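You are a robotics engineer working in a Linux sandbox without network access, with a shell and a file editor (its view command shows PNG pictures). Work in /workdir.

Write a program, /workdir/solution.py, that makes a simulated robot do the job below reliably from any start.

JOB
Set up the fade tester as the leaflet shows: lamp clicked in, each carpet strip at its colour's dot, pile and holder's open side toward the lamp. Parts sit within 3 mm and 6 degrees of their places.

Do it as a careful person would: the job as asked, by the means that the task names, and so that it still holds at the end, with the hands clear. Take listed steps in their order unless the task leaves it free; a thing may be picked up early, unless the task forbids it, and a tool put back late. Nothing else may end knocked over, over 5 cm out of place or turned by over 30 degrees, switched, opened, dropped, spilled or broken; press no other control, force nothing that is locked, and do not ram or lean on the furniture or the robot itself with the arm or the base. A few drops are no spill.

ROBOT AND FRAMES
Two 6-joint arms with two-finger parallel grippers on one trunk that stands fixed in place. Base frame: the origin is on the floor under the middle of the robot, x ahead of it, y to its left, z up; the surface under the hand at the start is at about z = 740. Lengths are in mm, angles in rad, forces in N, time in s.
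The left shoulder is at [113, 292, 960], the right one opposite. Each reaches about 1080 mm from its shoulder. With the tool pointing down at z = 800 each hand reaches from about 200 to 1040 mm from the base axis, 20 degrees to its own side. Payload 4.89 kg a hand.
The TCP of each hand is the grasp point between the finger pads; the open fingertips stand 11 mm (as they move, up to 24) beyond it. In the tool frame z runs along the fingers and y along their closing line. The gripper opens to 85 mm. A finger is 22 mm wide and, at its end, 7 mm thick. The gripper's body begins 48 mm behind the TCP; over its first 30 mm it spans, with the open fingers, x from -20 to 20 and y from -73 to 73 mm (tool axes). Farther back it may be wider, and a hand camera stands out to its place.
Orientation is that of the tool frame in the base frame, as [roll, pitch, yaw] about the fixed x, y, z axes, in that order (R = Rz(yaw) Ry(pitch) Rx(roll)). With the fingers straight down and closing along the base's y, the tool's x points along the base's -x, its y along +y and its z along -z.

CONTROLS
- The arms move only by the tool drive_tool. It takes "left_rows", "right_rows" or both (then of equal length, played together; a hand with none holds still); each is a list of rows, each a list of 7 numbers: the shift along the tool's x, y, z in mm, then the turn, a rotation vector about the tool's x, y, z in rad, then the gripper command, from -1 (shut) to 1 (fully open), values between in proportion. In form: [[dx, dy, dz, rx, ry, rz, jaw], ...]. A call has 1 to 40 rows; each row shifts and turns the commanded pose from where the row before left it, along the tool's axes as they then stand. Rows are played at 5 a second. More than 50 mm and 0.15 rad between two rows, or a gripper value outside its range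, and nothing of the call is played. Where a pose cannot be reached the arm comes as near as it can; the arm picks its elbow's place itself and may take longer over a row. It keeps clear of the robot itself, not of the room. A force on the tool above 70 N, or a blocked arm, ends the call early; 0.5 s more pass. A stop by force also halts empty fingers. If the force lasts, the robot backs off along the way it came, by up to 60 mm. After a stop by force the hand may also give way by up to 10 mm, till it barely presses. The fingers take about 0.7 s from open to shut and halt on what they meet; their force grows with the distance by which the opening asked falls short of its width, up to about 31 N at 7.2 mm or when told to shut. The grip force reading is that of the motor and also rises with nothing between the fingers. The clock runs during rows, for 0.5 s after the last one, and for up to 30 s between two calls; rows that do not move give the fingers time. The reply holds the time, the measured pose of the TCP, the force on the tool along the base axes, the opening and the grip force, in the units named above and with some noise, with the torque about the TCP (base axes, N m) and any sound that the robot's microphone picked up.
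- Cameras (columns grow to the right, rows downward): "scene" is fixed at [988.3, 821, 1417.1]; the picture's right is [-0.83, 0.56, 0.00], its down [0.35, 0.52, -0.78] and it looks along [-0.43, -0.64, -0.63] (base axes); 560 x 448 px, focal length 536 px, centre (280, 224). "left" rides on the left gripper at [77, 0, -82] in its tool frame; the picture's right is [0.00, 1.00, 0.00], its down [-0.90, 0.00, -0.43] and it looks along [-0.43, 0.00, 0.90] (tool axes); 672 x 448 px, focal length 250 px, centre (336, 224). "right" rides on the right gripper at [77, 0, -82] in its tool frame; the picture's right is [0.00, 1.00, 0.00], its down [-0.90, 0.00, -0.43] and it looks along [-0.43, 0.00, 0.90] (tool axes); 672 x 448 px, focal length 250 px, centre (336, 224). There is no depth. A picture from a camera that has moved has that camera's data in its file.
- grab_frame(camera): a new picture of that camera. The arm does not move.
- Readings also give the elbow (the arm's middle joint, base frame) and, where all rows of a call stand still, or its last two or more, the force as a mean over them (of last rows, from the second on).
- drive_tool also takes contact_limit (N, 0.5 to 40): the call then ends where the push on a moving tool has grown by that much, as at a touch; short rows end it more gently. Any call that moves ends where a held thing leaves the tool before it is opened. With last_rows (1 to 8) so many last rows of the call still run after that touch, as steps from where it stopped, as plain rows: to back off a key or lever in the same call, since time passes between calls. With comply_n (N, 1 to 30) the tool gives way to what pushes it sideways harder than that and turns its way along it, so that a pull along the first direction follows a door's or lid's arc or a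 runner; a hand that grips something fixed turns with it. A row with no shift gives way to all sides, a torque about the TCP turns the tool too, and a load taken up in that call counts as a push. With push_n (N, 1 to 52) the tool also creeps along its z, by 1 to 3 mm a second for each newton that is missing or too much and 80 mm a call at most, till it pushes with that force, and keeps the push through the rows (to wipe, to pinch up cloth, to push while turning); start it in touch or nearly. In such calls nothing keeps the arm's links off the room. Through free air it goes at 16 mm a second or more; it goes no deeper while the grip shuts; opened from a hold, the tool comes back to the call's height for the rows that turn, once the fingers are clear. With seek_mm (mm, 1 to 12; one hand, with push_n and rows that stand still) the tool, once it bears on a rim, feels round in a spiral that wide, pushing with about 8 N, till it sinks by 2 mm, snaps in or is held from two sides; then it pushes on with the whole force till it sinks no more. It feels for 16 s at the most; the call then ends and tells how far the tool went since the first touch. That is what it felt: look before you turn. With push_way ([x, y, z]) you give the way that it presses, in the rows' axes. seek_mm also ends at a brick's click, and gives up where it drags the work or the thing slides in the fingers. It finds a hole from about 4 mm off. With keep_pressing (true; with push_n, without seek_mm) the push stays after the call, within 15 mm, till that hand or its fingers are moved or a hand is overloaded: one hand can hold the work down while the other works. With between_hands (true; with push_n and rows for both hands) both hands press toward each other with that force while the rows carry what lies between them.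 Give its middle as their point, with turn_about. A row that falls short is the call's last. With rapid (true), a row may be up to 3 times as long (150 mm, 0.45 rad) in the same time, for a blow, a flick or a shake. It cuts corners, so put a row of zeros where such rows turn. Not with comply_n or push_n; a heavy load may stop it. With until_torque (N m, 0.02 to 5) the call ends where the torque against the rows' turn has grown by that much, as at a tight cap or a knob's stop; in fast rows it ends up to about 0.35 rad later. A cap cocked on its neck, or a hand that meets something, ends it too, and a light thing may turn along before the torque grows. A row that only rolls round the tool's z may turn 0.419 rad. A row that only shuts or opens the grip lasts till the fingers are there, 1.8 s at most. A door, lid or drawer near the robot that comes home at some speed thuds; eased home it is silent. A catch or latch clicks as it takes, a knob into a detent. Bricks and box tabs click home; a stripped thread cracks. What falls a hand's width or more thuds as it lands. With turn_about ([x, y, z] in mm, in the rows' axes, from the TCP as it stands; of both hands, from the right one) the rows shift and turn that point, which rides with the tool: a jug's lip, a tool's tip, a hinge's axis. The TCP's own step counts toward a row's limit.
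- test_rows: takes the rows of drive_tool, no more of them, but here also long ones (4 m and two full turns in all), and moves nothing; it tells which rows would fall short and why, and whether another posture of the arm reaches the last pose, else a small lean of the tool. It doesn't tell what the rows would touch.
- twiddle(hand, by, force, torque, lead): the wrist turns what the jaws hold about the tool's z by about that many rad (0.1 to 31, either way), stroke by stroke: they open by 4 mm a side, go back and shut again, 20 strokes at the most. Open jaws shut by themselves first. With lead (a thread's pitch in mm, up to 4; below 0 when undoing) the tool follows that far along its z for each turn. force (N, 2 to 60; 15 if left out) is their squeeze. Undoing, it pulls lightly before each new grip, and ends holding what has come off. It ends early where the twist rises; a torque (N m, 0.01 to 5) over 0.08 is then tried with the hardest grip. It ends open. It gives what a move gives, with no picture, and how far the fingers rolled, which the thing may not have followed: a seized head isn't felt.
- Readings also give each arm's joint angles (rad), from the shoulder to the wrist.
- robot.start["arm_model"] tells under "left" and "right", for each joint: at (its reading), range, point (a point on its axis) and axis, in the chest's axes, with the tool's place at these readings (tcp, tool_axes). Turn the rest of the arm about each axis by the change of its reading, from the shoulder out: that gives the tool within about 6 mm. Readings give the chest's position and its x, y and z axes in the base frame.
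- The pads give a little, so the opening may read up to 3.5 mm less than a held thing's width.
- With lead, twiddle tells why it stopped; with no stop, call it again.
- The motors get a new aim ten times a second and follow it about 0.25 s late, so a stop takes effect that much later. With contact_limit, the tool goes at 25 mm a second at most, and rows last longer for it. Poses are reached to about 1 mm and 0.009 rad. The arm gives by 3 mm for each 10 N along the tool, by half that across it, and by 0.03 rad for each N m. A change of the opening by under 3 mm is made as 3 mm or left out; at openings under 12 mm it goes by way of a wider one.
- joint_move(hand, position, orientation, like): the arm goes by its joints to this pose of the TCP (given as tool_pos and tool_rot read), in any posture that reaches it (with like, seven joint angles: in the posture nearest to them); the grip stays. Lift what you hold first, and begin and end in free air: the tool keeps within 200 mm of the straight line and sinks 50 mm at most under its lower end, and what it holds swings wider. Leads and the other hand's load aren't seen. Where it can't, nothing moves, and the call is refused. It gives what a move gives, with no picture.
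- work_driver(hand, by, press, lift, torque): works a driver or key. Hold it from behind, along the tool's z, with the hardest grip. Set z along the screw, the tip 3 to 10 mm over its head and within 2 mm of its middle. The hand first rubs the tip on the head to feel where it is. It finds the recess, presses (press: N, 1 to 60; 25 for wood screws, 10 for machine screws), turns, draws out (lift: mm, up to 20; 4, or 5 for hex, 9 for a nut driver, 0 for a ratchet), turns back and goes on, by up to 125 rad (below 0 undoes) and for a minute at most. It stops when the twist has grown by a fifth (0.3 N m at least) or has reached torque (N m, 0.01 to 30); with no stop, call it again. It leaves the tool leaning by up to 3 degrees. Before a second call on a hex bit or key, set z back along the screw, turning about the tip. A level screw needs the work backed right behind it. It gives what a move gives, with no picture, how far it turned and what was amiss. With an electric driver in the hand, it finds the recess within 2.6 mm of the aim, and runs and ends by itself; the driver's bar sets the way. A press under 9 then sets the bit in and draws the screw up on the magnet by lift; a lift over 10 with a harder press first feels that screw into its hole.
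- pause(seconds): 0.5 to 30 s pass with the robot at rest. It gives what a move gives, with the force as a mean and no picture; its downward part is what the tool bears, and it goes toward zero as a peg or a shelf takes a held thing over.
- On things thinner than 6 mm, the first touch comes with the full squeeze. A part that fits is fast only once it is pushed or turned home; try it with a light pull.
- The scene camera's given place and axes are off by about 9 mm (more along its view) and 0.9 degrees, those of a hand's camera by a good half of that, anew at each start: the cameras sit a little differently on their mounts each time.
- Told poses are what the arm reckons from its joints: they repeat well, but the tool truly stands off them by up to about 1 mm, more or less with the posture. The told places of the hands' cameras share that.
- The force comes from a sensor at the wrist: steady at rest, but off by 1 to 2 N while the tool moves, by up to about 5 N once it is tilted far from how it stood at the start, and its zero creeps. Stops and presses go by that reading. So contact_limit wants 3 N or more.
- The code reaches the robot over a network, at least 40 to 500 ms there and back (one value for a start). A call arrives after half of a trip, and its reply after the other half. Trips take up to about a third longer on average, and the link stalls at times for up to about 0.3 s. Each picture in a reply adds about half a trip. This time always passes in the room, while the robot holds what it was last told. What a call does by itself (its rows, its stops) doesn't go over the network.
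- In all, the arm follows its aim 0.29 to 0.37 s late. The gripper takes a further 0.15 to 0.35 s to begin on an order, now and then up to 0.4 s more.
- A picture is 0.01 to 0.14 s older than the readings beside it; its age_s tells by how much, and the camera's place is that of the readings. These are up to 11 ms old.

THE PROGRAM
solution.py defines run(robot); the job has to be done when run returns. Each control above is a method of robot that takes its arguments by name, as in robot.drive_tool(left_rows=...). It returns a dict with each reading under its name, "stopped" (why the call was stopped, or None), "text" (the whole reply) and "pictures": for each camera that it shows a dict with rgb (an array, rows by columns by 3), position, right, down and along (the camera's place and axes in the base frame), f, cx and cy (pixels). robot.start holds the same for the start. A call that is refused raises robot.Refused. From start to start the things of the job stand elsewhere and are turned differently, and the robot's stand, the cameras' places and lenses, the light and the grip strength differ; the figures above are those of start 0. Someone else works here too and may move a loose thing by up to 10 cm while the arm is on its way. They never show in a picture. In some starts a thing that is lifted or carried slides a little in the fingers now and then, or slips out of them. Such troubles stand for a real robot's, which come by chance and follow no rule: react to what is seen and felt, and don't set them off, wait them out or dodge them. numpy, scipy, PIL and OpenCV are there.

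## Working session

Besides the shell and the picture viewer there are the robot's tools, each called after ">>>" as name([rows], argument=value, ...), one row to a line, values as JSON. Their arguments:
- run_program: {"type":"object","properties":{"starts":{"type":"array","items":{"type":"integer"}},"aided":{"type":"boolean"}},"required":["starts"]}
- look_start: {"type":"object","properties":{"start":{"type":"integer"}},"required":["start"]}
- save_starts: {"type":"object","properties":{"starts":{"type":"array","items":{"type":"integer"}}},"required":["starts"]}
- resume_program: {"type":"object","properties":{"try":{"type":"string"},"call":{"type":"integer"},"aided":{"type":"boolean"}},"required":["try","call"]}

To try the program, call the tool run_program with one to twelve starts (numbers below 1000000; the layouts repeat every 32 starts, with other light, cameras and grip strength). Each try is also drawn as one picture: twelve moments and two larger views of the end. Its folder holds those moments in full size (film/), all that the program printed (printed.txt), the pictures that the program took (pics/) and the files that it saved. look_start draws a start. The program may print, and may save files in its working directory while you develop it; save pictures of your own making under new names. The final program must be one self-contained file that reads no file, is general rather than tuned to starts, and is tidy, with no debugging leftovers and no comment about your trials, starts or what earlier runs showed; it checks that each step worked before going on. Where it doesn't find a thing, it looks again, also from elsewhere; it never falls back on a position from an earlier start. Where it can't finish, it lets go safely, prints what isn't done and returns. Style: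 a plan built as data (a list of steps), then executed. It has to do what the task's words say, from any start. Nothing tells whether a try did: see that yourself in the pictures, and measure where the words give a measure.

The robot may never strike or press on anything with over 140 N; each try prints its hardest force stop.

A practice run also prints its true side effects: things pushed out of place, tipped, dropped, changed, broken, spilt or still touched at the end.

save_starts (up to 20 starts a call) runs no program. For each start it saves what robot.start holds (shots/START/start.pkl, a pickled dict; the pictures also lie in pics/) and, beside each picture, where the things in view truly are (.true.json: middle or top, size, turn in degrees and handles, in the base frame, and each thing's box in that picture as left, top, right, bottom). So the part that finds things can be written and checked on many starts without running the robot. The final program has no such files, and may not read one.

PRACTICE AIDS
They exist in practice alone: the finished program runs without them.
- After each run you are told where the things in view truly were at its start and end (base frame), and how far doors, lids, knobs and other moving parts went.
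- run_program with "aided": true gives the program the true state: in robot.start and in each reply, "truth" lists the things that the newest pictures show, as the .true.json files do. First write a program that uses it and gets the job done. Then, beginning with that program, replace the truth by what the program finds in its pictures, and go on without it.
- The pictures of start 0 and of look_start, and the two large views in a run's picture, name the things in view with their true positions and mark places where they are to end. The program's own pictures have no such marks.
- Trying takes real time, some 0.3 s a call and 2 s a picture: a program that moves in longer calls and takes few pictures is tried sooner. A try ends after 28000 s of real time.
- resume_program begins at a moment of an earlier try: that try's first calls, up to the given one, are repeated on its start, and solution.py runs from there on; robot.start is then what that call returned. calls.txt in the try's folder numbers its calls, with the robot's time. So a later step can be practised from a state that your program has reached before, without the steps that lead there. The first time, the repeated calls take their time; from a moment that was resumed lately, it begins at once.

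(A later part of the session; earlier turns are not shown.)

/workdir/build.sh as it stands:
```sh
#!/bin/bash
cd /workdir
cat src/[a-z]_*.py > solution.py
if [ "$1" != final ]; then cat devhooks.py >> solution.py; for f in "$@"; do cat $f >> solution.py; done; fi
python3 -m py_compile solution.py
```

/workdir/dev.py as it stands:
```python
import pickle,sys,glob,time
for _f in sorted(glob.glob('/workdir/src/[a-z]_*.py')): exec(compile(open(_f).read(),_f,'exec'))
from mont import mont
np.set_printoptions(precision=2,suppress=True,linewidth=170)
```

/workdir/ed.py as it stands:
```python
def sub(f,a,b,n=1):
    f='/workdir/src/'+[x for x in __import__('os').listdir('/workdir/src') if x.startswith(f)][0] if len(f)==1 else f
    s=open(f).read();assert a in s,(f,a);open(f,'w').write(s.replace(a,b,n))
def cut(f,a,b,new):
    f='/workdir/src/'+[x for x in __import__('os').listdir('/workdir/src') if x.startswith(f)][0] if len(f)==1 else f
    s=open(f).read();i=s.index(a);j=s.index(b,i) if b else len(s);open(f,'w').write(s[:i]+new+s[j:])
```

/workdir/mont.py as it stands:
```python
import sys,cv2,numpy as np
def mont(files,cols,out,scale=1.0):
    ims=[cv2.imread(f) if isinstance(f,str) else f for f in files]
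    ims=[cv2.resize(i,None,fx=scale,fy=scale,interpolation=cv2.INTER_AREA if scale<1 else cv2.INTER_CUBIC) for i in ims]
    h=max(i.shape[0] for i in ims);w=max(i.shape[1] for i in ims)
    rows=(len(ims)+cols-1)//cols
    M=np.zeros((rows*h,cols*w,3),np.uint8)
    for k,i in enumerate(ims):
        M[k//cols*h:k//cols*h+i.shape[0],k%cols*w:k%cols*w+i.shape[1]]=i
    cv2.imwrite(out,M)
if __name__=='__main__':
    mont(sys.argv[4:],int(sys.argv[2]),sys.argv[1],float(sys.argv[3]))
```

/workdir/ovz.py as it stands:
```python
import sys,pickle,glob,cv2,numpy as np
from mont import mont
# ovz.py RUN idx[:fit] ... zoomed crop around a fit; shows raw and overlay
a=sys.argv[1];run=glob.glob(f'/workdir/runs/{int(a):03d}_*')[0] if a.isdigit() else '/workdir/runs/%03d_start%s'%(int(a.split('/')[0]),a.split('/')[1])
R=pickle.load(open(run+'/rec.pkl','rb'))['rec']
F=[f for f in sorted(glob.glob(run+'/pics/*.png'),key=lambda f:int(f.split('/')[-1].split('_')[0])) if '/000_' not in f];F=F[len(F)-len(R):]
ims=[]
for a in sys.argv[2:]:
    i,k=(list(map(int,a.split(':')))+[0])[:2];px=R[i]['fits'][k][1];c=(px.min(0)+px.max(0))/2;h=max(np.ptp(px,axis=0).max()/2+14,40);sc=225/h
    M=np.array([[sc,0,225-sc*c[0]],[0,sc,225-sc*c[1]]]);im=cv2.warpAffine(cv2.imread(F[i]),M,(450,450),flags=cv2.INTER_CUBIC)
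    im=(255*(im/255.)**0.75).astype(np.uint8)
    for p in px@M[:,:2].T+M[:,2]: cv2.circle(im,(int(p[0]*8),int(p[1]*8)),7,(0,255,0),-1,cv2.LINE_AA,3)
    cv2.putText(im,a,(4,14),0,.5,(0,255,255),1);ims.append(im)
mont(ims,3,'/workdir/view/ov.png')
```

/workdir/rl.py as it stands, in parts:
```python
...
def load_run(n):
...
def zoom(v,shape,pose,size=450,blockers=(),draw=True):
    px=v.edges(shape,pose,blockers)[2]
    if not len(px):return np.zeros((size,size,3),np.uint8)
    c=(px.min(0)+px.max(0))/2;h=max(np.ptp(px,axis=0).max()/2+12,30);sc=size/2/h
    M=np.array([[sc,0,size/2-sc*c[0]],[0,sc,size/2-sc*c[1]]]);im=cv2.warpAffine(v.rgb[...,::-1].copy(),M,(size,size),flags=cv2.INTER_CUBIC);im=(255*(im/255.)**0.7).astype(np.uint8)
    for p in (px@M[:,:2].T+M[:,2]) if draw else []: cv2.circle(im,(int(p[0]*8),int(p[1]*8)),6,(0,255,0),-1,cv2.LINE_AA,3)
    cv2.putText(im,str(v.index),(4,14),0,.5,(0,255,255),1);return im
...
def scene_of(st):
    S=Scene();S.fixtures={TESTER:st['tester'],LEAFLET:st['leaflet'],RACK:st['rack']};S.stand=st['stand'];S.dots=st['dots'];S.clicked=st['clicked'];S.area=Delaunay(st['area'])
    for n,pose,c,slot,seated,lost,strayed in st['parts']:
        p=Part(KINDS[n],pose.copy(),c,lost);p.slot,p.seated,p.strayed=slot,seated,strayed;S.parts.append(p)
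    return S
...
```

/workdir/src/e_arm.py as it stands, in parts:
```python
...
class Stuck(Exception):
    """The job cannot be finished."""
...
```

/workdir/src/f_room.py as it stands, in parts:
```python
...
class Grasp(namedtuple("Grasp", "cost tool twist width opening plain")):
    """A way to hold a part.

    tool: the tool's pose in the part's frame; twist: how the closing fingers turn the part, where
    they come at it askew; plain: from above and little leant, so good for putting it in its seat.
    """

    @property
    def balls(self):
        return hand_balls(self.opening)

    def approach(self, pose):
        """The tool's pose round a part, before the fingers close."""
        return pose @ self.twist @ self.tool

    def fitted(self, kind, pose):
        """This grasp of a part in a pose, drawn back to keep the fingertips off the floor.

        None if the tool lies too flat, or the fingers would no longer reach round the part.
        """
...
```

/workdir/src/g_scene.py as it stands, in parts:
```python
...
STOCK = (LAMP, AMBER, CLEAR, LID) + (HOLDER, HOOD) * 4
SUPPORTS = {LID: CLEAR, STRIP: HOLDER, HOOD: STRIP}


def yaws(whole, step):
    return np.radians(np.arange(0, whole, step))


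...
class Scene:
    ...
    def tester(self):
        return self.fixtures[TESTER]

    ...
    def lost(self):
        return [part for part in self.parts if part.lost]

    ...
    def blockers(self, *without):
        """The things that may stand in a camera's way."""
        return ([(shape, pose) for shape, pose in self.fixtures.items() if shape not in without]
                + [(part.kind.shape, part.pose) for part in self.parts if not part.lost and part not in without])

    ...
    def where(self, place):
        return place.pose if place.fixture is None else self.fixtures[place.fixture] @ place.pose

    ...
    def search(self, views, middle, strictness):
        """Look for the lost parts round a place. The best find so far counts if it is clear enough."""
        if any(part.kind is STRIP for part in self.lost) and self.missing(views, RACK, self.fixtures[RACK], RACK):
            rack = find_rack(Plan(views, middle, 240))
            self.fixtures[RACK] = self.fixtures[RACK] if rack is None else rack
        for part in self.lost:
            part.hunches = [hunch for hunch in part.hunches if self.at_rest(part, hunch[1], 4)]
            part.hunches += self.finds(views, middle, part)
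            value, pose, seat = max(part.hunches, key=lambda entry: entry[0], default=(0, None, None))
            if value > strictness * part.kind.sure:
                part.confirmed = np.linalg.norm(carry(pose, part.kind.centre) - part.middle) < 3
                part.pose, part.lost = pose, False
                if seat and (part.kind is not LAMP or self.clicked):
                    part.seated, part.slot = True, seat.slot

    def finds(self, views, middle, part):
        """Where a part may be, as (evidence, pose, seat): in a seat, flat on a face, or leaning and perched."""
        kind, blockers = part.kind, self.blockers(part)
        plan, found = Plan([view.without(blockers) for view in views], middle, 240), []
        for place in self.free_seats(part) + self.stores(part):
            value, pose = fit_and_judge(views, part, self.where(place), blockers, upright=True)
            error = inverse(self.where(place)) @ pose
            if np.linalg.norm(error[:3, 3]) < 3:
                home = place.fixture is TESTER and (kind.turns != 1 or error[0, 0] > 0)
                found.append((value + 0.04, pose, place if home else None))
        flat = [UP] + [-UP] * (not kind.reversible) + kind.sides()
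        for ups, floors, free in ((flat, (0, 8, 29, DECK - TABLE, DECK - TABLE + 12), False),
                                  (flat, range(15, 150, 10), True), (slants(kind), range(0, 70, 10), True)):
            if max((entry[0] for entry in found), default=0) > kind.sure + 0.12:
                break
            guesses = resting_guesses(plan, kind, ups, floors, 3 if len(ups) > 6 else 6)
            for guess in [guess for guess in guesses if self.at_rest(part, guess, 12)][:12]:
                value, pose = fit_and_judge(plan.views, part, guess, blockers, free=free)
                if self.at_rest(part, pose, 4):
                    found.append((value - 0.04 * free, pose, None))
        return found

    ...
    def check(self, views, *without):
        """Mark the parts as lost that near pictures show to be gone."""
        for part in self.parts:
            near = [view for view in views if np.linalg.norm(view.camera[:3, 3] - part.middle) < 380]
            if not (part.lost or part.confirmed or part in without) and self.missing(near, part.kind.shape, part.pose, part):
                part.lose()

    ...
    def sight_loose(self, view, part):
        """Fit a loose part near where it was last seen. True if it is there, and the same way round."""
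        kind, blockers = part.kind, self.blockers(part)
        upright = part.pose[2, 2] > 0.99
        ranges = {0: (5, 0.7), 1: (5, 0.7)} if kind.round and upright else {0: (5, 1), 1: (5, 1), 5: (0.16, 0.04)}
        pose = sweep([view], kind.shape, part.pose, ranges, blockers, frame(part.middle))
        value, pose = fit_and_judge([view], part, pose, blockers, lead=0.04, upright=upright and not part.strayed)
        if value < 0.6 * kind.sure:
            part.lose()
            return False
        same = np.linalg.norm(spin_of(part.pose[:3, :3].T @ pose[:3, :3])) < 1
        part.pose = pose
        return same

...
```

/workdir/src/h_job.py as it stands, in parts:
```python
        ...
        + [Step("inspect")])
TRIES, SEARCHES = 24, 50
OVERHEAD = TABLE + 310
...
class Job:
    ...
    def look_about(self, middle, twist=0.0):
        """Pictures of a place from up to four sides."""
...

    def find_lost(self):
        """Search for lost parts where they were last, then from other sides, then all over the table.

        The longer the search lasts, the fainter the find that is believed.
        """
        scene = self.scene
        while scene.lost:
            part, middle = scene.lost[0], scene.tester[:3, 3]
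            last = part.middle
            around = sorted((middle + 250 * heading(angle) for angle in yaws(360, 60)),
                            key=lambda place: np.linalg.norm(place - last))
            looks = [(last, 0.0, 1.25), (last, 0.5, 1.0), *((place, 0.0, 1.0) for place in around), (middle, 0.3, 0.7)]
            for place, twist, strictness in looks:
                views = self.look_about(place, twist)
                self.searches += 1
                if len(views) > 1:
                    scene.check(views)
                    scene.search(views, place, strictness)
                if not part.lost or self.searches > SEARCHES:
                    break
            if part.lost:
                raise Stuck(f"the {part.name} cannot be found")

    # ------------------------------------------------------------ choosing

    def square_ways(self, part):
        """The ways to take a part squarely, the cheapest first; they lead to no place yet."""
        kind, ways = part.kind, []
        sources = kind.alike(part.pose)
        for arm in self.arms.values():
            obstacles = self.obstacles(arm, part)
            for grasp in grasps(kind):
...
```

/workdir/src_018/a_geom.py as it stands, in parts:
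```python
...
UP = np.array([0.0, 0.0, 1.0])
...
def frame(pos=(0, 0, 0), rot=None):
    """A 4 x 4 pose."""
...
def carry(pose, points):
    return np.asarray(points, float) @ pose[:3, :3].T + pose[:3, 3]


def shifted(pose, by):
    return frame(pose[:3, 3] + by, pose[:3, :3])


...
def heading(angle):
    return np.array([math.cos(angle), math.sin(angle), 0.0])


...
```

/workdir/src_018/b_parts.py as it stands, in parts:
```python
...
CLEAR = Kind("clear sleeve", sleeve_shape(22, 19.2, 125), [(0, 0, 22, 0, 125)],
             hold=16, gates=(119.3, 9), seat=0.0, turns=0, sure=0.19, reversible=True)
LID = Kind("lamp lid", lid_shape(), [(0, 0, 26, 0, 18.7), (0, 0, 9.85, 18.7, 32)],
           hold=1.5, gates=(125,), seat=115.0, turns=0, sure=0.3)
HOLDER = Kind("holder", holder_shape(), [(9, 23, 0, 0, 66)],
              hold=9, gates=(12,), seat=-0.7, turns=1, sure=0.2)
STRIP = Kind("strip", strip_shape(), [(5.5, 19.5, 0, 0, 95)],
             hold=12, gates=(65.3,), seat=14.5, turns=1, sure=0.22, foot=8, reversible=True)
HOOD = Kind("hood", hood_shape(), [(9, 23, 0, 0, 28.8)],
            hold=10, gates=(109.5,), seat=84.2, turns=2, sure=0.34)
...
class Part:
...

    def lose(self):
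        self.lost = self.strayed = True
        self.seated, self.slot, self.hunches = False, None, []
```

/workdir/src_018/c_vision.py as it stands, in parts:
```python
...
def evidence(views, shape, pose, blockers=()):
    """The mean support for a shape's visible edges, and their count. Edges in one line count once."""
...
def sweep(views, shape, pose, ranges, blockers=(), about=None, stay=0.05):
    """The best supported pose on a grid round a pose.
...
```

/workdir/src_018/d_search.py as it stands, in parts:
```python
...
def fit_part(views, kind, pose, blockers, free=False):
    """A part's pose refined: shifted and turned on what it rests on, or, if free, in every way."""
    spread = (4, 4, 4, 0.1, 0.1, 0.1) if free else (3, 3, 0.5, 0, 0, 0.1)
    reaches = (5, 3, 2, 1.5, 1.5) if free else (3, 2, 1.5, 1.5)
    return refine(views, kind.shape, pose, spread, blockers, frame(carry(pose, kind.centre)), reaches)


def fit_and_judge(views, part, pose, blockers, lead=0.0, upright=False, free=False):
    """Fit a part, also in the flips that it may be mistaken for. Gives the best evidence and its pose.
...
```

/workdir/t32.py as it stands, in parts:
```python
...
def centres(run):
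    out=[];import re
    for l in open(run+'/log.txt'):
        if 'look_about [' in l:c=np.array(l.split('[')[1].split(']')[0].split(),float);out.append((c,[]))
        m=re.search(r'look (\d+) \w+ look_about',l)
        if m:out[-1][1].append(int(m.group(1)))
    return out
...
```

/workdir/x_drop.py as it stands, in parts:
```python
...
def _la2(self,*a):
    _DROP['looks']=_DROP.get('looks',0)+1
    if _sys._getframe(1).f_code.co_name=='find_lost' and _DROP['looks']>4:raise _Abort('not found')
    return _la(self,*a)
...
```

```bash
cd /workdir; sed -n '/FORCED DROP clear/,/fit the lamp lid/p' runs/021_start11/log.txt | grep -v "TROUBLE in fit\|sight_fixture\|look_about call" | cut -c1-140 | head -120
```

```text
 351.3    FORCED DROP clear sleeve [ 536.82 -171.05  972.15]
 351.3    LOST clear sleeve [ 536.82 -171.05  972.15] by _mv2
 351.3 TROUBLE in put the clear sleeve slipped out of the fingers
 355.7 find_lost
 355.7 look_about [ 536.82 -171.05  972.15] 0.0
 375.5 search None cpu 10.5
 375.5       clear sleeve LOST [ 536.82 -171.05  972.15] up [-0. -0.  1.] yaw -176  ev -0.04 424
 375.5 look_about [ 536.82 -171.05  972.15] 0.5
 403.6 search None cpu 10.5
 403.6       clear sleeve  [424.35 -68.87 769.99] up [ 1.  0. -0.] yaw -8  ev 0.19 1074
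 403.6 fit the clear sleeve
 403.6 take right clear sleeve grasp(w44 c8.0 tilt40)
 420.1 look 45 right take call 160
 420.1    fit sight_loose d [-0.27 -0.1   0.04 -0.   -0.   -0.16] at [361.9  -61.63 770.04] ev 0.22 295
 420.1    fit missing d [ 0.58  1.47  0.06 -0.   -0.   -0.  ] at [405.59 -12.68 739.76] ev 0.21 267
 425.9    feel [ -1.4 -13.7 -33.3] 5 free [481.24 -67.69 784.06] F [0.  0.1 1.1] gap 63.6
 430.2 put right place(T [0. 0. 0.] None)
 436.7 look 46 right enter call 167
 436.7    held d [-0.24  0.54  9.91 -0.11  0.05  0.57] ev 0.11 295
 440.9    feel [ -0.   -0.  -15.2] 5 free [  0.29   0.34 124.95] F [-2.1  1.4 -2.7] gap 43.5
 444.1    feel [-0.  -0.  -8.7] 4 touch [  0.13   0.18 120.14] F [-2.2  1.5 -0.6] gap 43.5
 450.1    feel [-0.  -0.  -8.8] 4 touch [  0.59  -0.79 120.05] F [-2.2  1.6 -0.4] gap 43.5
 454.7    feel [-0.  -0.  -8.9] 4 touch [ -0.4    0.91 120.05] F [-2.3  1.2 -0.2] gap 43.5
 459.3    feel [-0.  -0.  -9.2] 4 touch [ -1.82  -0.5  119.85] F [-2.6  1.9 -0.5] gap 43.5
 460.7 look 47 right enter call 183
 460.7    held d [-5.79  1.23  6.04 -0.04 -0.16  0.3 ] ev 0.13 292
 465.2    feel [-0.  -0.  -8.7] 4 touch [  0.49  -0.1  119.08] F [-2.5  1.5 -0.8] gap 43.5
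 470.1    feel [-0.  -0.  -9.1] 4 touch [  1.01  -0.54 119.14] F [-2.1  2.  -0.5] gap 43.5
 476.2    feel [-0.  -0.  -8.7] 4 touch [ -0.43   1.01 119.34] F [-2.   1.6 -0.2] gap 43.5
 482.4    feel [-0.  -0.  -8.6] 4 touch [  0.56  -1.34 119.2 ] F [-1.9  1.7 -0.1] gap 43.5
 483.7 look 48 right enter call 198
 483.7    held d [-0.1  -0.18  0.03 -0.03  0.06  0.14] ev 0.13 294
 488.1    feel [-0.  -0.  -8.5] 4 touch [  1.49  -1.78 119.68] F [-1.5  1.8 -0.7] gap 43.5
 494.2    feel [-0.  -0.  -9.1] 4 touch [  2.13   0.96 119.89] F [-2.6  1.7 -0.2] gap 43.5
 498.9    feel [-0.  -0.  -8.9] 4 touch [ -0.51   1.81 119.73] F [-1.9  1.3 -0.4] gap 43.5
 505.1    feel [-0.  -0.  -8.8] 4 touch [ -3.09   0.31 119.67] F [-1.5  1.3  0.7] gap 43.5
 509.7    feel [-0.  -0.  -8.6] 4 touch [ -0.89  -2.31 119.47] F [-2.6  1.6  0.2] gap 43.5
 511.1 look 49 right enter call 216
 511.1    held d [-5.91  1.26  5.48 -0.03  0.05  0.21] ev 0.17 293
 515.6    feel [-0.  -0.  -8.8] 4 touch [  2.36  -0.52 118.63] F [-2.4  1.5 -0.4] gap 43.5
 520.3    feel [-0.  -0.  -8.7] 4 touch [  1.15   2.08 118.54] F [-1.6  1.5 -0.4] gap 43.5
 526.5    feel [-0.  -0.  -8.3] 4 touch [ -2.1    1.67 118.53] F [-2.5  1.9 -0.7] gap 43.5
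 531.5    feel [-0.  -0.  -8.7] 4 touch [ -2.38  -0.74 118.63] F [-1.5  1.5 -0.2] gap 43.5
 536.2    feel [-0.  -0.  -8.6] 4 touch [  0.35  -1.97 118.63] F [-2.   1.8 -0.5] gap 43.5
 537.6 TROUBLE in put the clear sleeve does not go in
 537.6 put right place(- [501.   -25.13 740.  ] None)
 541.5 look 50 right enter call 234
 541.5    held d [-2.33  0.38 -3.59 -0.06 -0.13  0.31] ev 0.26 289
 546.2    feel [ -0.   -0.  -26.5] 5 free [ 50.   190.45 -37.7 ] F [-1.6  0.8 -2.1] gap 43.5
 550.4    feel [-0.  -0.  -8.7] 4 touch [ 49.81 190.87 -39.87] F [-1.6  1.  -1. ] gap 43.5
 554.9 look 51 right put call 242
 554.9    fit sight_put d [ 0.33 -0.08 -0.3   0.06 -0.   -0.  ] at [500.67 -22.22 739.7 ] ev 0.17 295
 554.9 fit the clear sleeve
 554.9 take right clear sleeve grasp(w44 c0.0 tilt0)
 560.8 look 52 right take call 244
 560.8    fit sight_loose d [-1.   -0.87  0.04 -0.   -0.   -0.  ] at [498.97 -23.1  739.74] ev 0.18 295
 565.2    feel [  0.  -0. -36.] 5 free [498.71 -22.58 862.11] F [0.2 0.4 0.3] gap 63.6
 569.5 put right place(T [0. 0. 0.] None)
 573.3 look 53 right enter call 250
 573.3    held d [ 4.49 -1.43 10.75  0.05  0.05  0.01] ev 0.18 288
 577.2    feel [ -0.   -0.  -10.7] 5 free [  0.79   0.08 124.41] F [-1.1  0.3 -1.2] gap 42.2
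 582.1    feel [-0.  -0.  -8.8] 4 free [ -0.2   -0.2  114.41] F [-0.7  0.5 -1.1] gap 42.2
 583.7    feel [ -0.   -0.  -93.4] 6 touch [ -0.27  -0.27 108.71] F [-0.8  0.6  0.9] gap 42.2
 588.7    feel [-0.  -0.  -8.8] 4 free [  1.    -0.56 114.11] F [-0.7  0.2 -0.7] gap 42.2
 590.5    feel [ -0.   -0.  -93.1] 6 touch [  0.96  -1.11 108.41] F [-0.5  0.1  0.3] gap 42.2
 597.1    feel [-0.  -0.  -9.3] 4 free [  0.14   1.35 113.9 ] F [-0.6  0.4 -1.2] gap 42.2
 598.9    feel [ -0.   -0.  -92.9] 6 touch [ -0.26   1.47 108.41] F [-0.6  0.4  1.2] gap 42.2
 604.0    feel [-0.  -0.  -8.6] 4 free [ -1.17  -0.65 115.  ] F [-0.7  0.  -0.7] gap 42.2
 605.8    feel [ -0.  -0. -94.] 6 touch [ -1.43  -0.39 108.51] F [-1.2  0.5  0.8] gap 42.2
 607.3 look 54 right enter call 271
 607.3    held d [ 5.07  1.39  2.66 -0.17 -0.25 -0.02] ev 0.22 295
 613.4    feel [-0.  -0.  -8.7] 4 free [  0.71   0.3  114.05] F [-0.4  0.9 -1. ] gap 42.2
 620.8    feel [ -0.  -0. -93.] 6 free [ 0.64 -0.48 20.55] F [-0.8  0.5 -0.6] gap 42.2
 620.8 look 55 right enter call 276
 620.8    held d [-0.05 -0.27  0.14  0.01 -0.27  0.  ] ev 0.27 273
 624.6    feel [-0.  -0.  -6.6] 5 free [-0.45 -0.23 13.75] F [-0.5  0.5 -0.6] gap 42.2
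 631.0    feel [-0.  -0.  -9.2] 4 free [0.19 0.27 3.85] F [-0.5  0.7 -0.7] gap 42.2
 633.6    feel [ -0.   -0.  -11.9] 6 touch [ 0.4   0.2  -4.45] F [-0.4  0.7  0.5] gap 42.2
 633.6 look 56 right bottom_out call 284
 633.6    held d [ 5.07 -1.21 -5.21 -0.29 -0.21 -0.04] ev 0.34 271
 638.7 look 57 right put call 287
 638.7    fit sight_put d [ 0.34 -0.05 -0.17 -0.04  0.05  0.  ] at [ 595.78 -195.48  783.64] ev 0.30 274
 638.7    LOST clear sleeve [ 595.73 -195.52  846.14] by put
 638.7 TROUBLE in put the clear sleeve did not stay in its place
 638.7 find_lost
 638.7 look_about [ 595.73 -195.52  846.14] 0.0
 659.2 search None cpu 9.6
 659.2       clear sleeve LOST [ 595.73 -195.52  846.14] up [-0. -0.  1.] yaw 180  ev 0.17 1052
 659.2 look_about [ 595.73 -195.52  846.14] 0.5
 686.5 search None cpu 9.9
 686.5       clear sleeve LOST [ 595.73 -195.52  846.14] up [-0. -0.  1.] yaw 180  ev 0.13 1059
 686.5 look_about [ 350.12 -195.53  783.81] 0.0
 714.5 search None cpu 9.9
 714.5       clear sleeve  [ 598.53 -195.38  846.6 ] up [-0.  0.  1.] yaw 45 seated ev 0.23 250
 714.5 fit the lamp lid
```

```bash
cd /workdir && python3 - <<'EOF'
import pickle,numpy as np
R=pickle.load(open('runs/021_start11/rec.pkl','rb'))['rec']
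for i in range(45,58):
    t=[t for t in R[i]['truth'] or [] if 'clear' in t['name']]
    p=[p for p in R[i+1]['state']['parts'] if p[0]=='clear sleeve'][0]
    q=[p for p in R[i]['state']['parts'] if p[0]=='clear sleeve'][0]
    print(i,R[i]['by'],t and t[0].get('centre',t[0].get('middle')),(q[1]@[0,0,62.5,1])[:3].round(1),[f[0] for f in R[i].get('fits',[])])
EOF
python3 ovz.py 21/11 45 46 47 52 53 54 55 56 57:1
```

```text
45 take [421.0, -59.0, 762.0] [424.3 -68.9 770. ] ['sight_loose', 'missing']
46 enter [608.0, -190.0, 987.0] [ 601.4 -195.5  993.3] ['held', 'sight_fixture']
47 enter [600.0, -192.0, 970.0] [ 600.  -196.4  969.1] ['held', 'sight_fixture']
48 enter [592.0, -193.0, 971.0] [ 601.1 -195.3  968.8] ['held', 'sight_fixture']
49 enter [593.0, -195.0, 970.0] [ 601.7 -197.6  968.4] ['held', 'sight_fixture']
50 enter [487.0, -33.0, 832.0] [501.4 -25.7 830.1] ['held']
51 put [483.0, -30.0, 802.0] [500.8 -25.2 805.8] ['sight_put']
52 take [483.0, -30.0, 802.0] [500.6 -22.2 802.2] ['sight_loose']
53 enter [584.0, -194.0, 993.0] [ 601.4 -195.3  992.3] ['held', 'sight_fixture']
54 enter [588.0, -194.0, 980.0] [ 599.9 -196.5  969.6] ['held', 'sight_fixture']
55 enter [593.0, -194.0, 880.0] [ 600.8 -195.2  867. ] ['held', 'sight_fixture']
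56 bottom_out [593.0, -193.0, 855.0] [ 600.4 -194.6  841.5] ['held']
57 put [593.0, -193.0, 855.0] [ 595.6 -195.5  846.8] ['sight_fixture', 'sight_put']
```

View /workdir/view/ov.png

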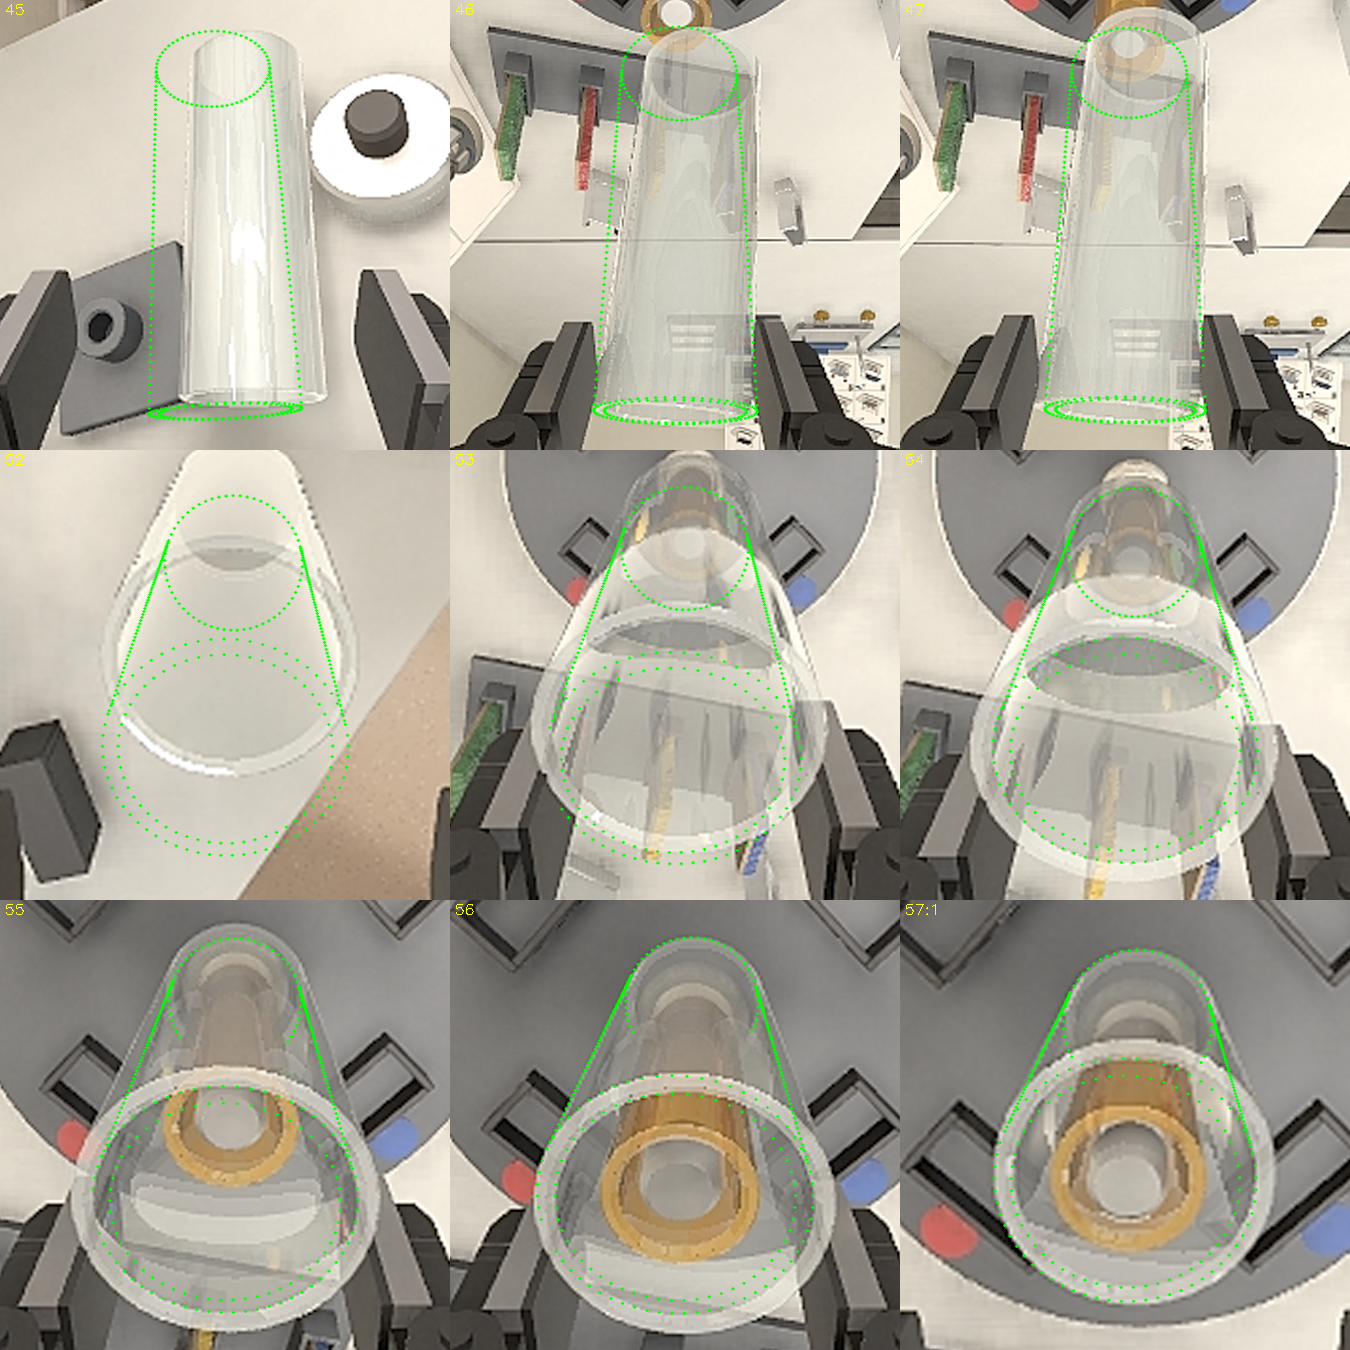

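```bash
cd /workdir && cat > t42.py <<'EOF'
import glob,re,collections,numpy as np
S=collections.defaultdict(list)
for f in sorted(glob.glob('runs/0[12]*/log.txt')):
    run=f.split('/')[1]
    if int(run[:3])<12:continue
    kind=None;first=False
    for l in open(f):
        m=re.search(r'take (left|right) (?:red |blue |green |yellow )?(.*?) grasp',l)
        if m and 'TROUBLE' not in l:kind=m.group(2);first=True
        m=re.search(r'(sight_loose|held|sight_put) d .* ev (-?[\d.]+) (\d+)',l)
        if m and kind:
            if m.group(1)=='sight_loose':
                if not first:continue
                first=False
            S[kind,m.group(1)].append((float(m.group(2)),run[1:3]+'/'+run.split('start')[1]))
for k in sorted(S):
    v=sorted(S[k]);print('%-13s %-11s'%k,len(v),'med %.2f'%np.median([a for a,_ in v]),' '.join('%.2f(%s)'%x for x in v[:8]))
EOF
python3 t42.py
```

```text
amber sleeve  held        18 med 0.40 0.33(15/2) 0.34(15/11) 0.35(21/14) 0.36(21/11) 0.37(16/12) 0.38(21/11) 0.39(15/12) 0.39(15/5)
amber sleeve  sight_loose 21 med 0.43 0.37(13/4) 0.37(15/2) 0.37(21/11) 0.38(15/11) 0.39(21/1) 0.40(19/0) 0.40(21/14) 0.40(21/14)
amber sleeve  sight_put   12 med 0.44 0.39(19/0) 0.40(21/1) 0.40(21/11) 0.42(21/14) 0.44(15/12) 0.44(15/2) 0.44(16/12) 0.46(12/0)
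clear sleeve  held        28 med 0.34 0.11(21/11) 0.13(21/11) 0.13(21/11) 0.17(21/11) 0.18(21/11) 0.22(21/11) 0.26(21/11) 0.27(21/11)
clear sleeve  sight_loose 19 med 0.42 0.18(21/11) 0.22(21/11) 0.28(21/1) 0.28(21/1) 0.35(21/11) 0.38(15/11) 0.40(16/12) 0.40(19/0)
clear sleeve  sight_put   13 med 0.45 0.17(21/11) 0.25(21/1) 0.30(21/11) 0.42(19/0) 0.42(21/14) 0.44(15/2) 0.45(12/1) 0.45(15/11)
holder        held        36 med 0.48 0.42(15/12) 0.42(16/12) 0.42(17/3) 0.43(17/3) 0.44(15/2) 0.44(18/4) 0.45(15/2) 0.45(16/12)
holder        sight_loose 55 med 0.43 0.36(16/12) 0.37(12/1) 0.38(12/0) 0.38(12/1) 0.38(15/12) 0.39(12/1) 0.39(15/2) 0.39(15/5)
holder        sight_put   47 med 0.46 0.36(12/1) 0.38(15/11) 0.39(15/12) 0.39(17/3) 0.40(15/11) 0.40(16/12) 0.40(17/3) 0.41(15/2)
hood          held        18 med 0.43 0.34(15/11) 0.36(15/11) 0.36(15/2) 0.38(16/12) 0.40(15/5) 0.40(16/12) 0.41(15/2) 0.42(15/2)
hood          sight_loose 41 med 0.53 -0.04(15/11) -0.01(12/7) 0.35(18/4) 0.37(12/7) 0.38(18/4) 0.46(12/7) 0.47(12/1) 0.47(15/2)
hood          sight_put   30 med 0.47 0.41(12/1) 0.43(12/1) 0.44(12/7) 0.45(12/0) 0.45(12/7) 0.45(15/2) 0.45(18/4) 0.46(12/0)
lamp lid      held        10 med 0.42 0.40(16/12) 0.40(21/11) 0.42(15/11) 0.42(15/12) 0.42(15/2) 0.42(15/5) 0.42(21/11) 0.42(21/14)
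lamp lid      sight_loose 17 med 0.46 0.41(21/14) 0.44(21/11) 0.44(21/14) 0.45(15/11) 0.45(15/5) 0.45(19/0) 0.45(21/11) 0.46(12/1)
lamp lid      sight_put   12 med 0.48 0.44(15/11) 0.44(21/14) 0.45(15/2) 0.45(21/11) 0.47(15/5) 0.48(12/7) 0.48(15/12) 0.48(16/12)
lamp tube     held        18 med 0.41 0.25(20/0) 0.33(21/1) 0.36(20/5) 0.37(20/7) 0.38(15/5) 0.39(21/11) 0.40(13/4) 0.40(15/11)
lamp tube     sight_loose 43 med 0.43 0.38(21/14) 0.39(13/4) 0.39(16/12) 0.39(19/0) 0.40(12/0) 0.40(13/3) 0.41(12/1) 0.41(13/3)
lamp tube     sight_put   21 med 0.41 0.35(15/5) 0.37(13/4) 0.37(21/14) 0.38(12/0) 0.38(21/1) 0.39(15/11) 0.40(12/1) 0.40(12/7)
strip         held        21 med 0.41 0.37(17/3) 0.38(15/2) 0.38(15/2) 0.38(16/12) 0.39(15/5) 0.39(16/12) 0.39(18/4) 0.40(15/5)
strip         sight_loose 39 med 0.41 0.33(18/4) 0.35(15/2) 0.37(12/1) 0.37(16/12) 0.38(12/0) 0.38(12/0) 0.38(12/1) 0.38(12/1)
strip         sight_put   33 med 0.40 0.33(12/1) 0.33(18/4) 0.35(12/0) 0.35(15/2) 0.35(16/12) 0.35(18/4) 0.36(15/11) 0.36(15/11)
```

```bash
cd /workdir && sed -n '/FORCED DROP clear/,/fit the lamp lid/p' runs/021_start1/log.txt | grep -v "TROUBLE in fit\|sight_fixture\|look_about call" | cut -c1-140 | head -70; python3 - <<'EOF'
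import pickle,numpy as np
R=pickle.load(open('runs/021_start1/rec.pkl','rb'))['rec']
for i in range(40,len(R)-1):
    t=[t for t in R[i]['truth'] or [] if 'clear' in t['name']]
    q=[p for p in R[i+1]['state']['parts'] if p[0]=='clear sleeve'][0]
    if R[i]['by']!='look_about':print(i,R[i]['by'],t and t[0].get('centre',t[0].get('middle')),(q[1]@[0,0,62.5,1])[:3].round(1),[f[0] for f in R[i].get('fits',[])])
EOF
```

```text
 330.1    FORCED DROP clear sleeve [ 745.84 -130.81  965.15]
 330.1    LOST clear sleeve [ 745.84 -130.81  965.15] by _mv2
 330.1 TROUBLE in put the clear sleeve slipped out of the fingers
 334.5 find_lost
 334.5 look_about [ 745.84 -130.81  965.15] 0.0
 353.6    LOST hood [ 583.88 -290.22  754.97] by check
 353.6 search None cpu 32.8
 353.6       clear sleeve  [ 600.72 -246.75  761.91] up [ 1.    0.   -0.01] yaw -38  ev 0.34 883
 353.6       hood  [ 573.49 -302.43  754.14] up [ 0. -0.  1.] yaw -148  ev 0.46 422
 353.6 fit the clear sleeve
 353.6 take right clear sleeve grasp(w44 c6.0 tilt30)
 388.9 look 41 right take call 154
 388.9    fit sight_loose d [ 0.09 -0.16 -0.07 -0.   -0.   -0.08] at [ 553.6  -207.13  762.25] ev 0.28 295
 388.9    fit missing d [ 0.25 -0.85  0.    0.   -0.   -0.37] at [ 528.17 -247.37  740.69] ev 0.08 161
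 388.9    LOST hood [ 527.92 -246.52  755.09] by check
 388.9 TROUBLE in take the hood is not where it was
 388.9 find_lost
 388.9 look_about [ 527.92 -246.52  755.09] 0.0
 407.4 search None cpu 3.5
 407.4       hood  [ 518.02 -249.47  754.94] up [0. 0. 1.] yaw 17  ev 0.54 680
 407.4 fit the clear sleeve
 407.4 take right clear sleeve grasp(w44 c6.0 tilt30)
 422.2 look 46 right take call 165
 422.2    fit sight_loose d [ 0.03  0.16  0.03 -0.   -0.   -0.07] at [ 553.68 -206.92  762.28] ev 0.28 295
 425.9    feel [ -0.  -0. -36.] 5 free [ 646.38 -283.87  768.68] F [-3.6  2.8  0.4] gap 63.6
 429.7 put right place(T [0. 0. 0.] None)
 436.5 look 47 right enter call 171
 436.5    held d [-3.14  0.27  5.75  0.    0.07 -0.05] ev 0.38 295
 440.2    feel [ -0.   -0.  -20.7] 5 free [  0.33   0.1  124.16] F [ 1.3  1.9 -1.8] gap 43.5
 443.5    feel [-0.  -0.  -9.3] 4 free [ -0.1   -0.09 113.53] F [ 1.6  1.3 -1.5] gap 43.5
 450.4    feel [ -0.   -0.  -92.5] 6 free [ 0.23 -0.2  20.56] F [ 1.6  2.3 -2.3] gap 43.5
 450.4 look 48 right enter call 177
 450.4    held d [ 0.55  0.56 -0.15 -0.01  0.12  0.05] ev 0.34 276
 453.4    feel [-0.  -0.  -5.1] 5 free [ 0.85  0.76 14.05] F [ 2.   1.6 -2.2] gap 43.5
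 457.6    feel [-0.  -0.  -8.1] 4 touch [ 0.57 -0.5   7.56] F [ 1.7  1.3 -0.3] gap 43.5
 463.2    feel [-0.  -0.  -8.4] 4 touch [2.07 1.02 5.58] F [ 1.8  2.3 -1.7] gap 43.5
 467.8    feel [-0.  -0.  -9.6] 4 touch [0.75 1.73 5.86] F [ 2.5  1.8 -1.2] gap 43.5
 473.2    feel [-0.  -0.  -8.6] 4 touch [-0.26 -1.09  7.14] F [ 2.1  2.1 -0.5] gap 43.5
 474.3 look 49 right enter call 195
 474.3    held d [ 0.03 -0.16  0.06 -0.06 -0.32  0.23] ev 0.33 279
 478.3    feel [-0.  -0.  -8.9] 4 touch [ 0.57 -0.37  7.18] F [ 1.6  1.2 -0.4] gap 43.5
 483.5    feel [-0.  -0.  -8.7] 4 free [1.82 2.07 4.84] F [2.2 2.7 0.2] gap 43.5
 486.0    feel [ -0.   -0.  -12.8] 6 touch [ 1.97  2.38 -2.53] F [2.3 1.5 0.1] gap 43.5
 486.0 look 50 right bottom_out call 203
 486.0    held d [-0.17  0.14 -0.03 -0.07 -0.3   0.24] ev 0.33 230
 490.4 look 51 right put call 206
 490.4    fit sight_put d [ 0.75  0.19 -0.34  0.14 -0.36  0.01] at [738.07 -31.93 783.44] ev 0.25 273
 490.4 fit the lamp lid
41 take [600.0, -248.0, 762.0] [ 601.8 -246.9  761.8] ['sight_loose', 'missing']
46 take [600.0, -248.0, 762.0] [740.8 -30.5 993.5] ['sight_loose']
47 enter [740.0, -32.0, 992.0] [740.4 -30.4 866.3] ['held', 'sight_fixture']
48 enter [734.0, -34.0, 868.0] [739.  -31.7 858.7] ['held', 'sight_fixture']
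49 enter [734.0, -36.0, 861.0] [741.4 -28.4 843.7] ['held', 'sight_fixture']
50 bottom_out [737.0, -32.0, 846.0] [741.6 -27.9 843.8] ['held']
51 put [739.0, -32.0, 845.0] [738.4 -31.6 845.9] ['sight_fixture', 'sight_put']
52 take [739.0, -32.0, 845.0] [738.4 -31.6 845.9] ['sight_loose']
57 take [739.0, -32.0, 845.0] [738.4 -31.6 845.9] ['sight_loose', 'sight_loose']
58 enter [739.0, -32.0, 845.0] [740.2 -31.4 846.1] ['held', 'sight_fixture', 'aim_for']
```

```bash
cd /workdir && cat > /tmp/p7.py <<'EOF'
import sys;sys.path.insert(0,'/workdir')
from ed import *
cut('h','    def find_lost(self):','    # ------------------------------------------------------------ choosing','''    def find_lost(self):
        """Search for lost parts where they were last, then from other sides, then all over the table.

        A faint find gets a look of its own. When all else has failed, the best of them is believed.
        """
        scene = self.scene
        while scene.lost:
            part, middle = scene.lost[0], scene.tester[:3, 3]
            last, faint = part.middle, 0.65 * part.kind.sure
            around = sorted((middle + 250 * heading(angle) for angle in yaws(360, 60)),
                            key=lambda place: np.linalg.norm(place - last))
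            looks = [(last, 0.0, 1.3), (last, 0.5, 1.3), *((place, 0.0, 1.3) for place in around), (middle, 0.3, 0.7)]
            while part.lost:
                self.searches += 1
                if not looks or self.searches > SEARCHES:
                    raise Stuck(f"the {part.name} cannot be found")
                place, twist, strictness = looks.pop(0)
                views = self.look_about(place, twist)
                if len(views) > 1:
                    scene.check(views)
                    scene.search(views, place, strictness)
                value, pose, _ = part.hunch
                if value > faint and strictness > 1:
                    looks.insert(0, (carry(pose, part.kind.centre), 0.25, 1.0))
                faint = max(faint, value)

''')
sub('h','TRIES, SEARCHES = 24, 50','TRIES, SEARCHES = 24, 60')
sub('g','''            value, pose, seat = max(part.hunches, key=lambda entry: entry[0], default=(0, None, None))
''','''            value, pose, seat = part.hunch
''')
sub('b','''    def lose(self):''','''    @property
    def hunch(self):
        return max(self.hunches, key=lambda entry: entry[0], default=(0, None, None))

    def lose(self):''')
sub('g','''        if value < 0.6 * kind.sure:
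            part.lose()''','''        if value < (0.6 * kind.sure if part.confirmed else WELL_SEEN):
            part.lose()''')
sub('g','''SUPPORTS = {LID: CLEAR, STRIP: HOLDER, HOOD: STRIP}
''','''SUPPORTS = {LID: CLEAR, STRIP: HOLDER, HOOD: STRIP}
WELL_SEEN = 0.26
''')
sub('/workdir/x_drop.py',"_DROP['looks']>4","_DROP['looks']>7")
EOF
python3 /tmp/p7.py && ./build.sh && cat > t43.py <<'EOF'
from rl import *
D,R,view=load_run('21/11')
import t32
for c,idx in t32.centres('/workdir/runs/021_start11'):
    if len(idx)<2 or not(37<=idx[0]<45 or idx[0]>57):continue
    S=scene_of(R[idx[0]]['state']);p=S.lost[0];V=[view(i) for i in idx]
    T=[t for i in idx for t in R[i].get('truth') or [] if 'clear' in t['name']]
    print(idx,c,p.name,T and T[-1]['centre'])
    if p.kind is not CLEAR:continue
    for v,pose,seat in sorted(S.finds(V,c,p),key=lambda e:-e[0])[:4]:print('   %.2f'%v,carry(pose,p.kind.centre),pose[2,:3],seat is not None)
EOF
python3 t43.py
```

```text
[37, 38, 39, 40] [ 536.82 -171.05  972.15] clear sleeve [421.0, -59.0, 762.0]
   0.20 [419.93 -65.44 761.57] [ 1.  0. -0.] False
   0.15 [420.39 -62.03 761.25] [ 1. -0.  0.] False
   0.13 [ 458.32 -150.73  761.93] [ 1. -0. -0.] False
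   0.12 [430.37 -77.28 783.05] [ 0.95 -0.    0.3 ] False
[41, 42, 43, 44] [ 536.82 -171.05  972.15] clear sleeve [421.0, -59.0, 762.0]
   0.19 [419.82 -64.74 761.89] [ 1.  0. -0.] False
   0.15 [420.53 -62.03 761.36] [ 1.   -0.    0.01] False
   0.13 [424.66 -69.95 774.41] [ 1. -0.  0.] False
   0.13 [438.88 -67.19 761.97] [ 1.  0. -0.] False
[58, 59, 60, 61] [ 595.73 -195.52  846.14] clear sleeve [593.0, -193.0, 855.0]
   0.18 [ 600.04 -195.4   846.89] [-0.  0.  1.] True
   0.07 [ 603.32 -336.4   762.52] [ 1. -0.  0.] False
   0.03 [642.06  10.32 817.72] [ 1. -0. -0.] False
   0.03 [ 603.19 -335.13  763.86] [ 1. -0.  0.] False
[62, 63, 64, 65] [ 595.73 -195.52  846.14] clear sleeve [593.0, -193.0, 855.0]
   0.17 [ 600.22 -195.59  846.32] [-0.  0.  1.] True
   0.07 [ 683.78 -181.85  846.23] [-0.  0.  1.] False
   0.06 [ 646.35 -380.96  790.98] [ 1. -0.  0.] False
   0.06 [ 656.46 -353.58  834.26] [ 0.58 -0.01  0.81] False
[66, 67, 68, 69] [ 350.12 -195.53  783.81] clear sleeve [593.0, -193.0, 855.0]
   0.27 [ 598.53 -195.38  846.6 ] [-0.  0.  1.] True
   0.08 [ 455.32 -133.38  810.51] [-0.  0.  1.] False
   0.08 [ 435.5  -116.32  807.63] [0.33 0.01 0.94] False
   0.08 [ 235.62 -263.49  761.83] [ 1. -0.  0.] False
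[71, 72, 73, 74] [476.8  -78.94 856.82] lamp lid [593.0, -193.0, 855.0]
```

```bash
cd /workdir && cat > /tmp/p8.py <<'EOF'
import sys;sys.path.insert(0,'/workdir')
from ed import *
sub('g','''                found.append((value + 0.04, pose, place if home else None))
''','''                found.append((value + 0.04, pose, place if home else None))
            perched = shifted(self.where(place), place.gates[-1] * UP)
            perched = sweep(views, kind.shape, perched, {0: (9, 1.5), 1: (9, 1.5)}, blockers)
            value, pose = fit_and_judge(views, part, perched, blockers, upright=True, free=True)
            if abs(pose[2, 3] - perched[2, 3]) < 4:
                found.append((value - 0.04, pose, None))
''')
EOF
python3 /tmp/p8.py && ./build.sh && python3 t43.py
```

```text
[37, 38, 39, 40] [ 536.82 -171.05  972.15] clear sleeve [421.0, -59.0, 762.0]
   0.20 [419.93 -65.44 761.57] [ 1.  0. -0.] False
   0.15 [420.39 -62.03 761.25] [ 1. -0.  0.] False
   0.13 [ 458.32 -150.73  761.93] [ 1. -0. -0.] False
   0.12 [430.37 -77.28 783.05] [ 0.95 -0.    0.3 ] False
[41, 42, 43, 44] [ 536.82 -171.05  972.15] clear sleeve [421.0, -59.0, 762.0]
   0.19 [419.82 -64.74 761.89] [ 1.  0. -0.] False
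   0.15 [420.53 -62.03 761.36] [ 1.   -0.    0.01] False
   0.13 [424.66 -69.95 774.41] [ 1. -0.  0.] False
   0.13 [438.88 -67.19 761.97] [ 1.  0. -0.] False
[58, 59, 60, 61] [ 595.73 -195.52  846.14] clear sleeve [593.0, -193.0, 855.0]
   0.29 [ 593.38 -193.87  854.3 ] [ 0.01 -0.02  1.  ] False
   0.18 [ 600.04 -195.4   846.89] [-0.  0.  1.] True
   0.07 [ 603.32 -336.4   762.52] [ 1. -0.  0.] False
   0.03 [642.06  10.32 817.72] [ 1. -0. -0.] False
[62, 63, 64, 65] [ 595.73 -195.52  846.14] clear sleeve [593.0, -193.0, 855.0]
   0.29 [ 593.2  -193.8   854.77] [ 0.01 -0.02  1.  ] False
   0.17 [ 600.22 -195.59  846.32] [-0.  0.  1.] True
   0.07 [ 683.78 -181.85  846.23] [-0.  0.  1.] False
   0.06 [ 646.35 -380.96  790.98] [ 1. -0.  0.] False
[66, 67, 68, 69] [ 350.12 -195.53  783.81] clear sleeve [593.0, -193.0, 855.0]
   0.41 [ 592.57 -193.95  855.74] [ 0.02 -0.02  1.  ] False
   0.27 [ 598.53 -195.38  846.6 ] [-0.  0.  1.] True
[71, 72, 73, 74] [476.8  -78.94 856.82] lamp lid [593.0, -193.0, 855.0]
```

```bash
cd /workdir && cat > t44.py <<'EOF'
from rl import *
D,R,view=load_run('21/11')
S=scene_of(R[37]['state']);p=S.lost[0];V=[view(i) for i in (37,38,39,40)]
T=[t for t in R[45]['truth'] if 'clear' in t['name']][0];print(T)
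f=sorted(S.finds(V,np.array([536,-171,0]),p),key=lambda e:-e[0])[0];pose=f[1];B=S.blockers(p)
best=sweep(V,CLEAR.shape,pose,{0:(9,1),1:(9,1),5:(.2,.02)},B,frame(carry(pose,CLEAR.centre)),stay=0);best=fit_part(V,CLEAR,best,B)
print(carry(pose,CLEAR.centre),pose[:3,2],carry(best,CLEAR.centre),best[:3,2],evidence(V,CLEAR.shape,best,B))
mont([zoom(v,CLEAR.shape,q,330,B) for q in (pose,best) for v in V],4,'view/ov.png')
EOF
python3 t44.py
```

```text
{'name': 'clear filter sleeve', 'centre': [421.0, -59.0, 762.0], 'size': [44.0, 44.0, 125.0], 'yaw': -98.0, 'tilt': 90, 'foot_top_z': [740.0, 785.0]}
[419.88 -65.44 761.6 ] [ 0.99 -0.13 -0.  ] [420.8  -59.26 761.39] [ 0.99 -0.14 -0.  ] (0.2680360943001046, 1046)
```

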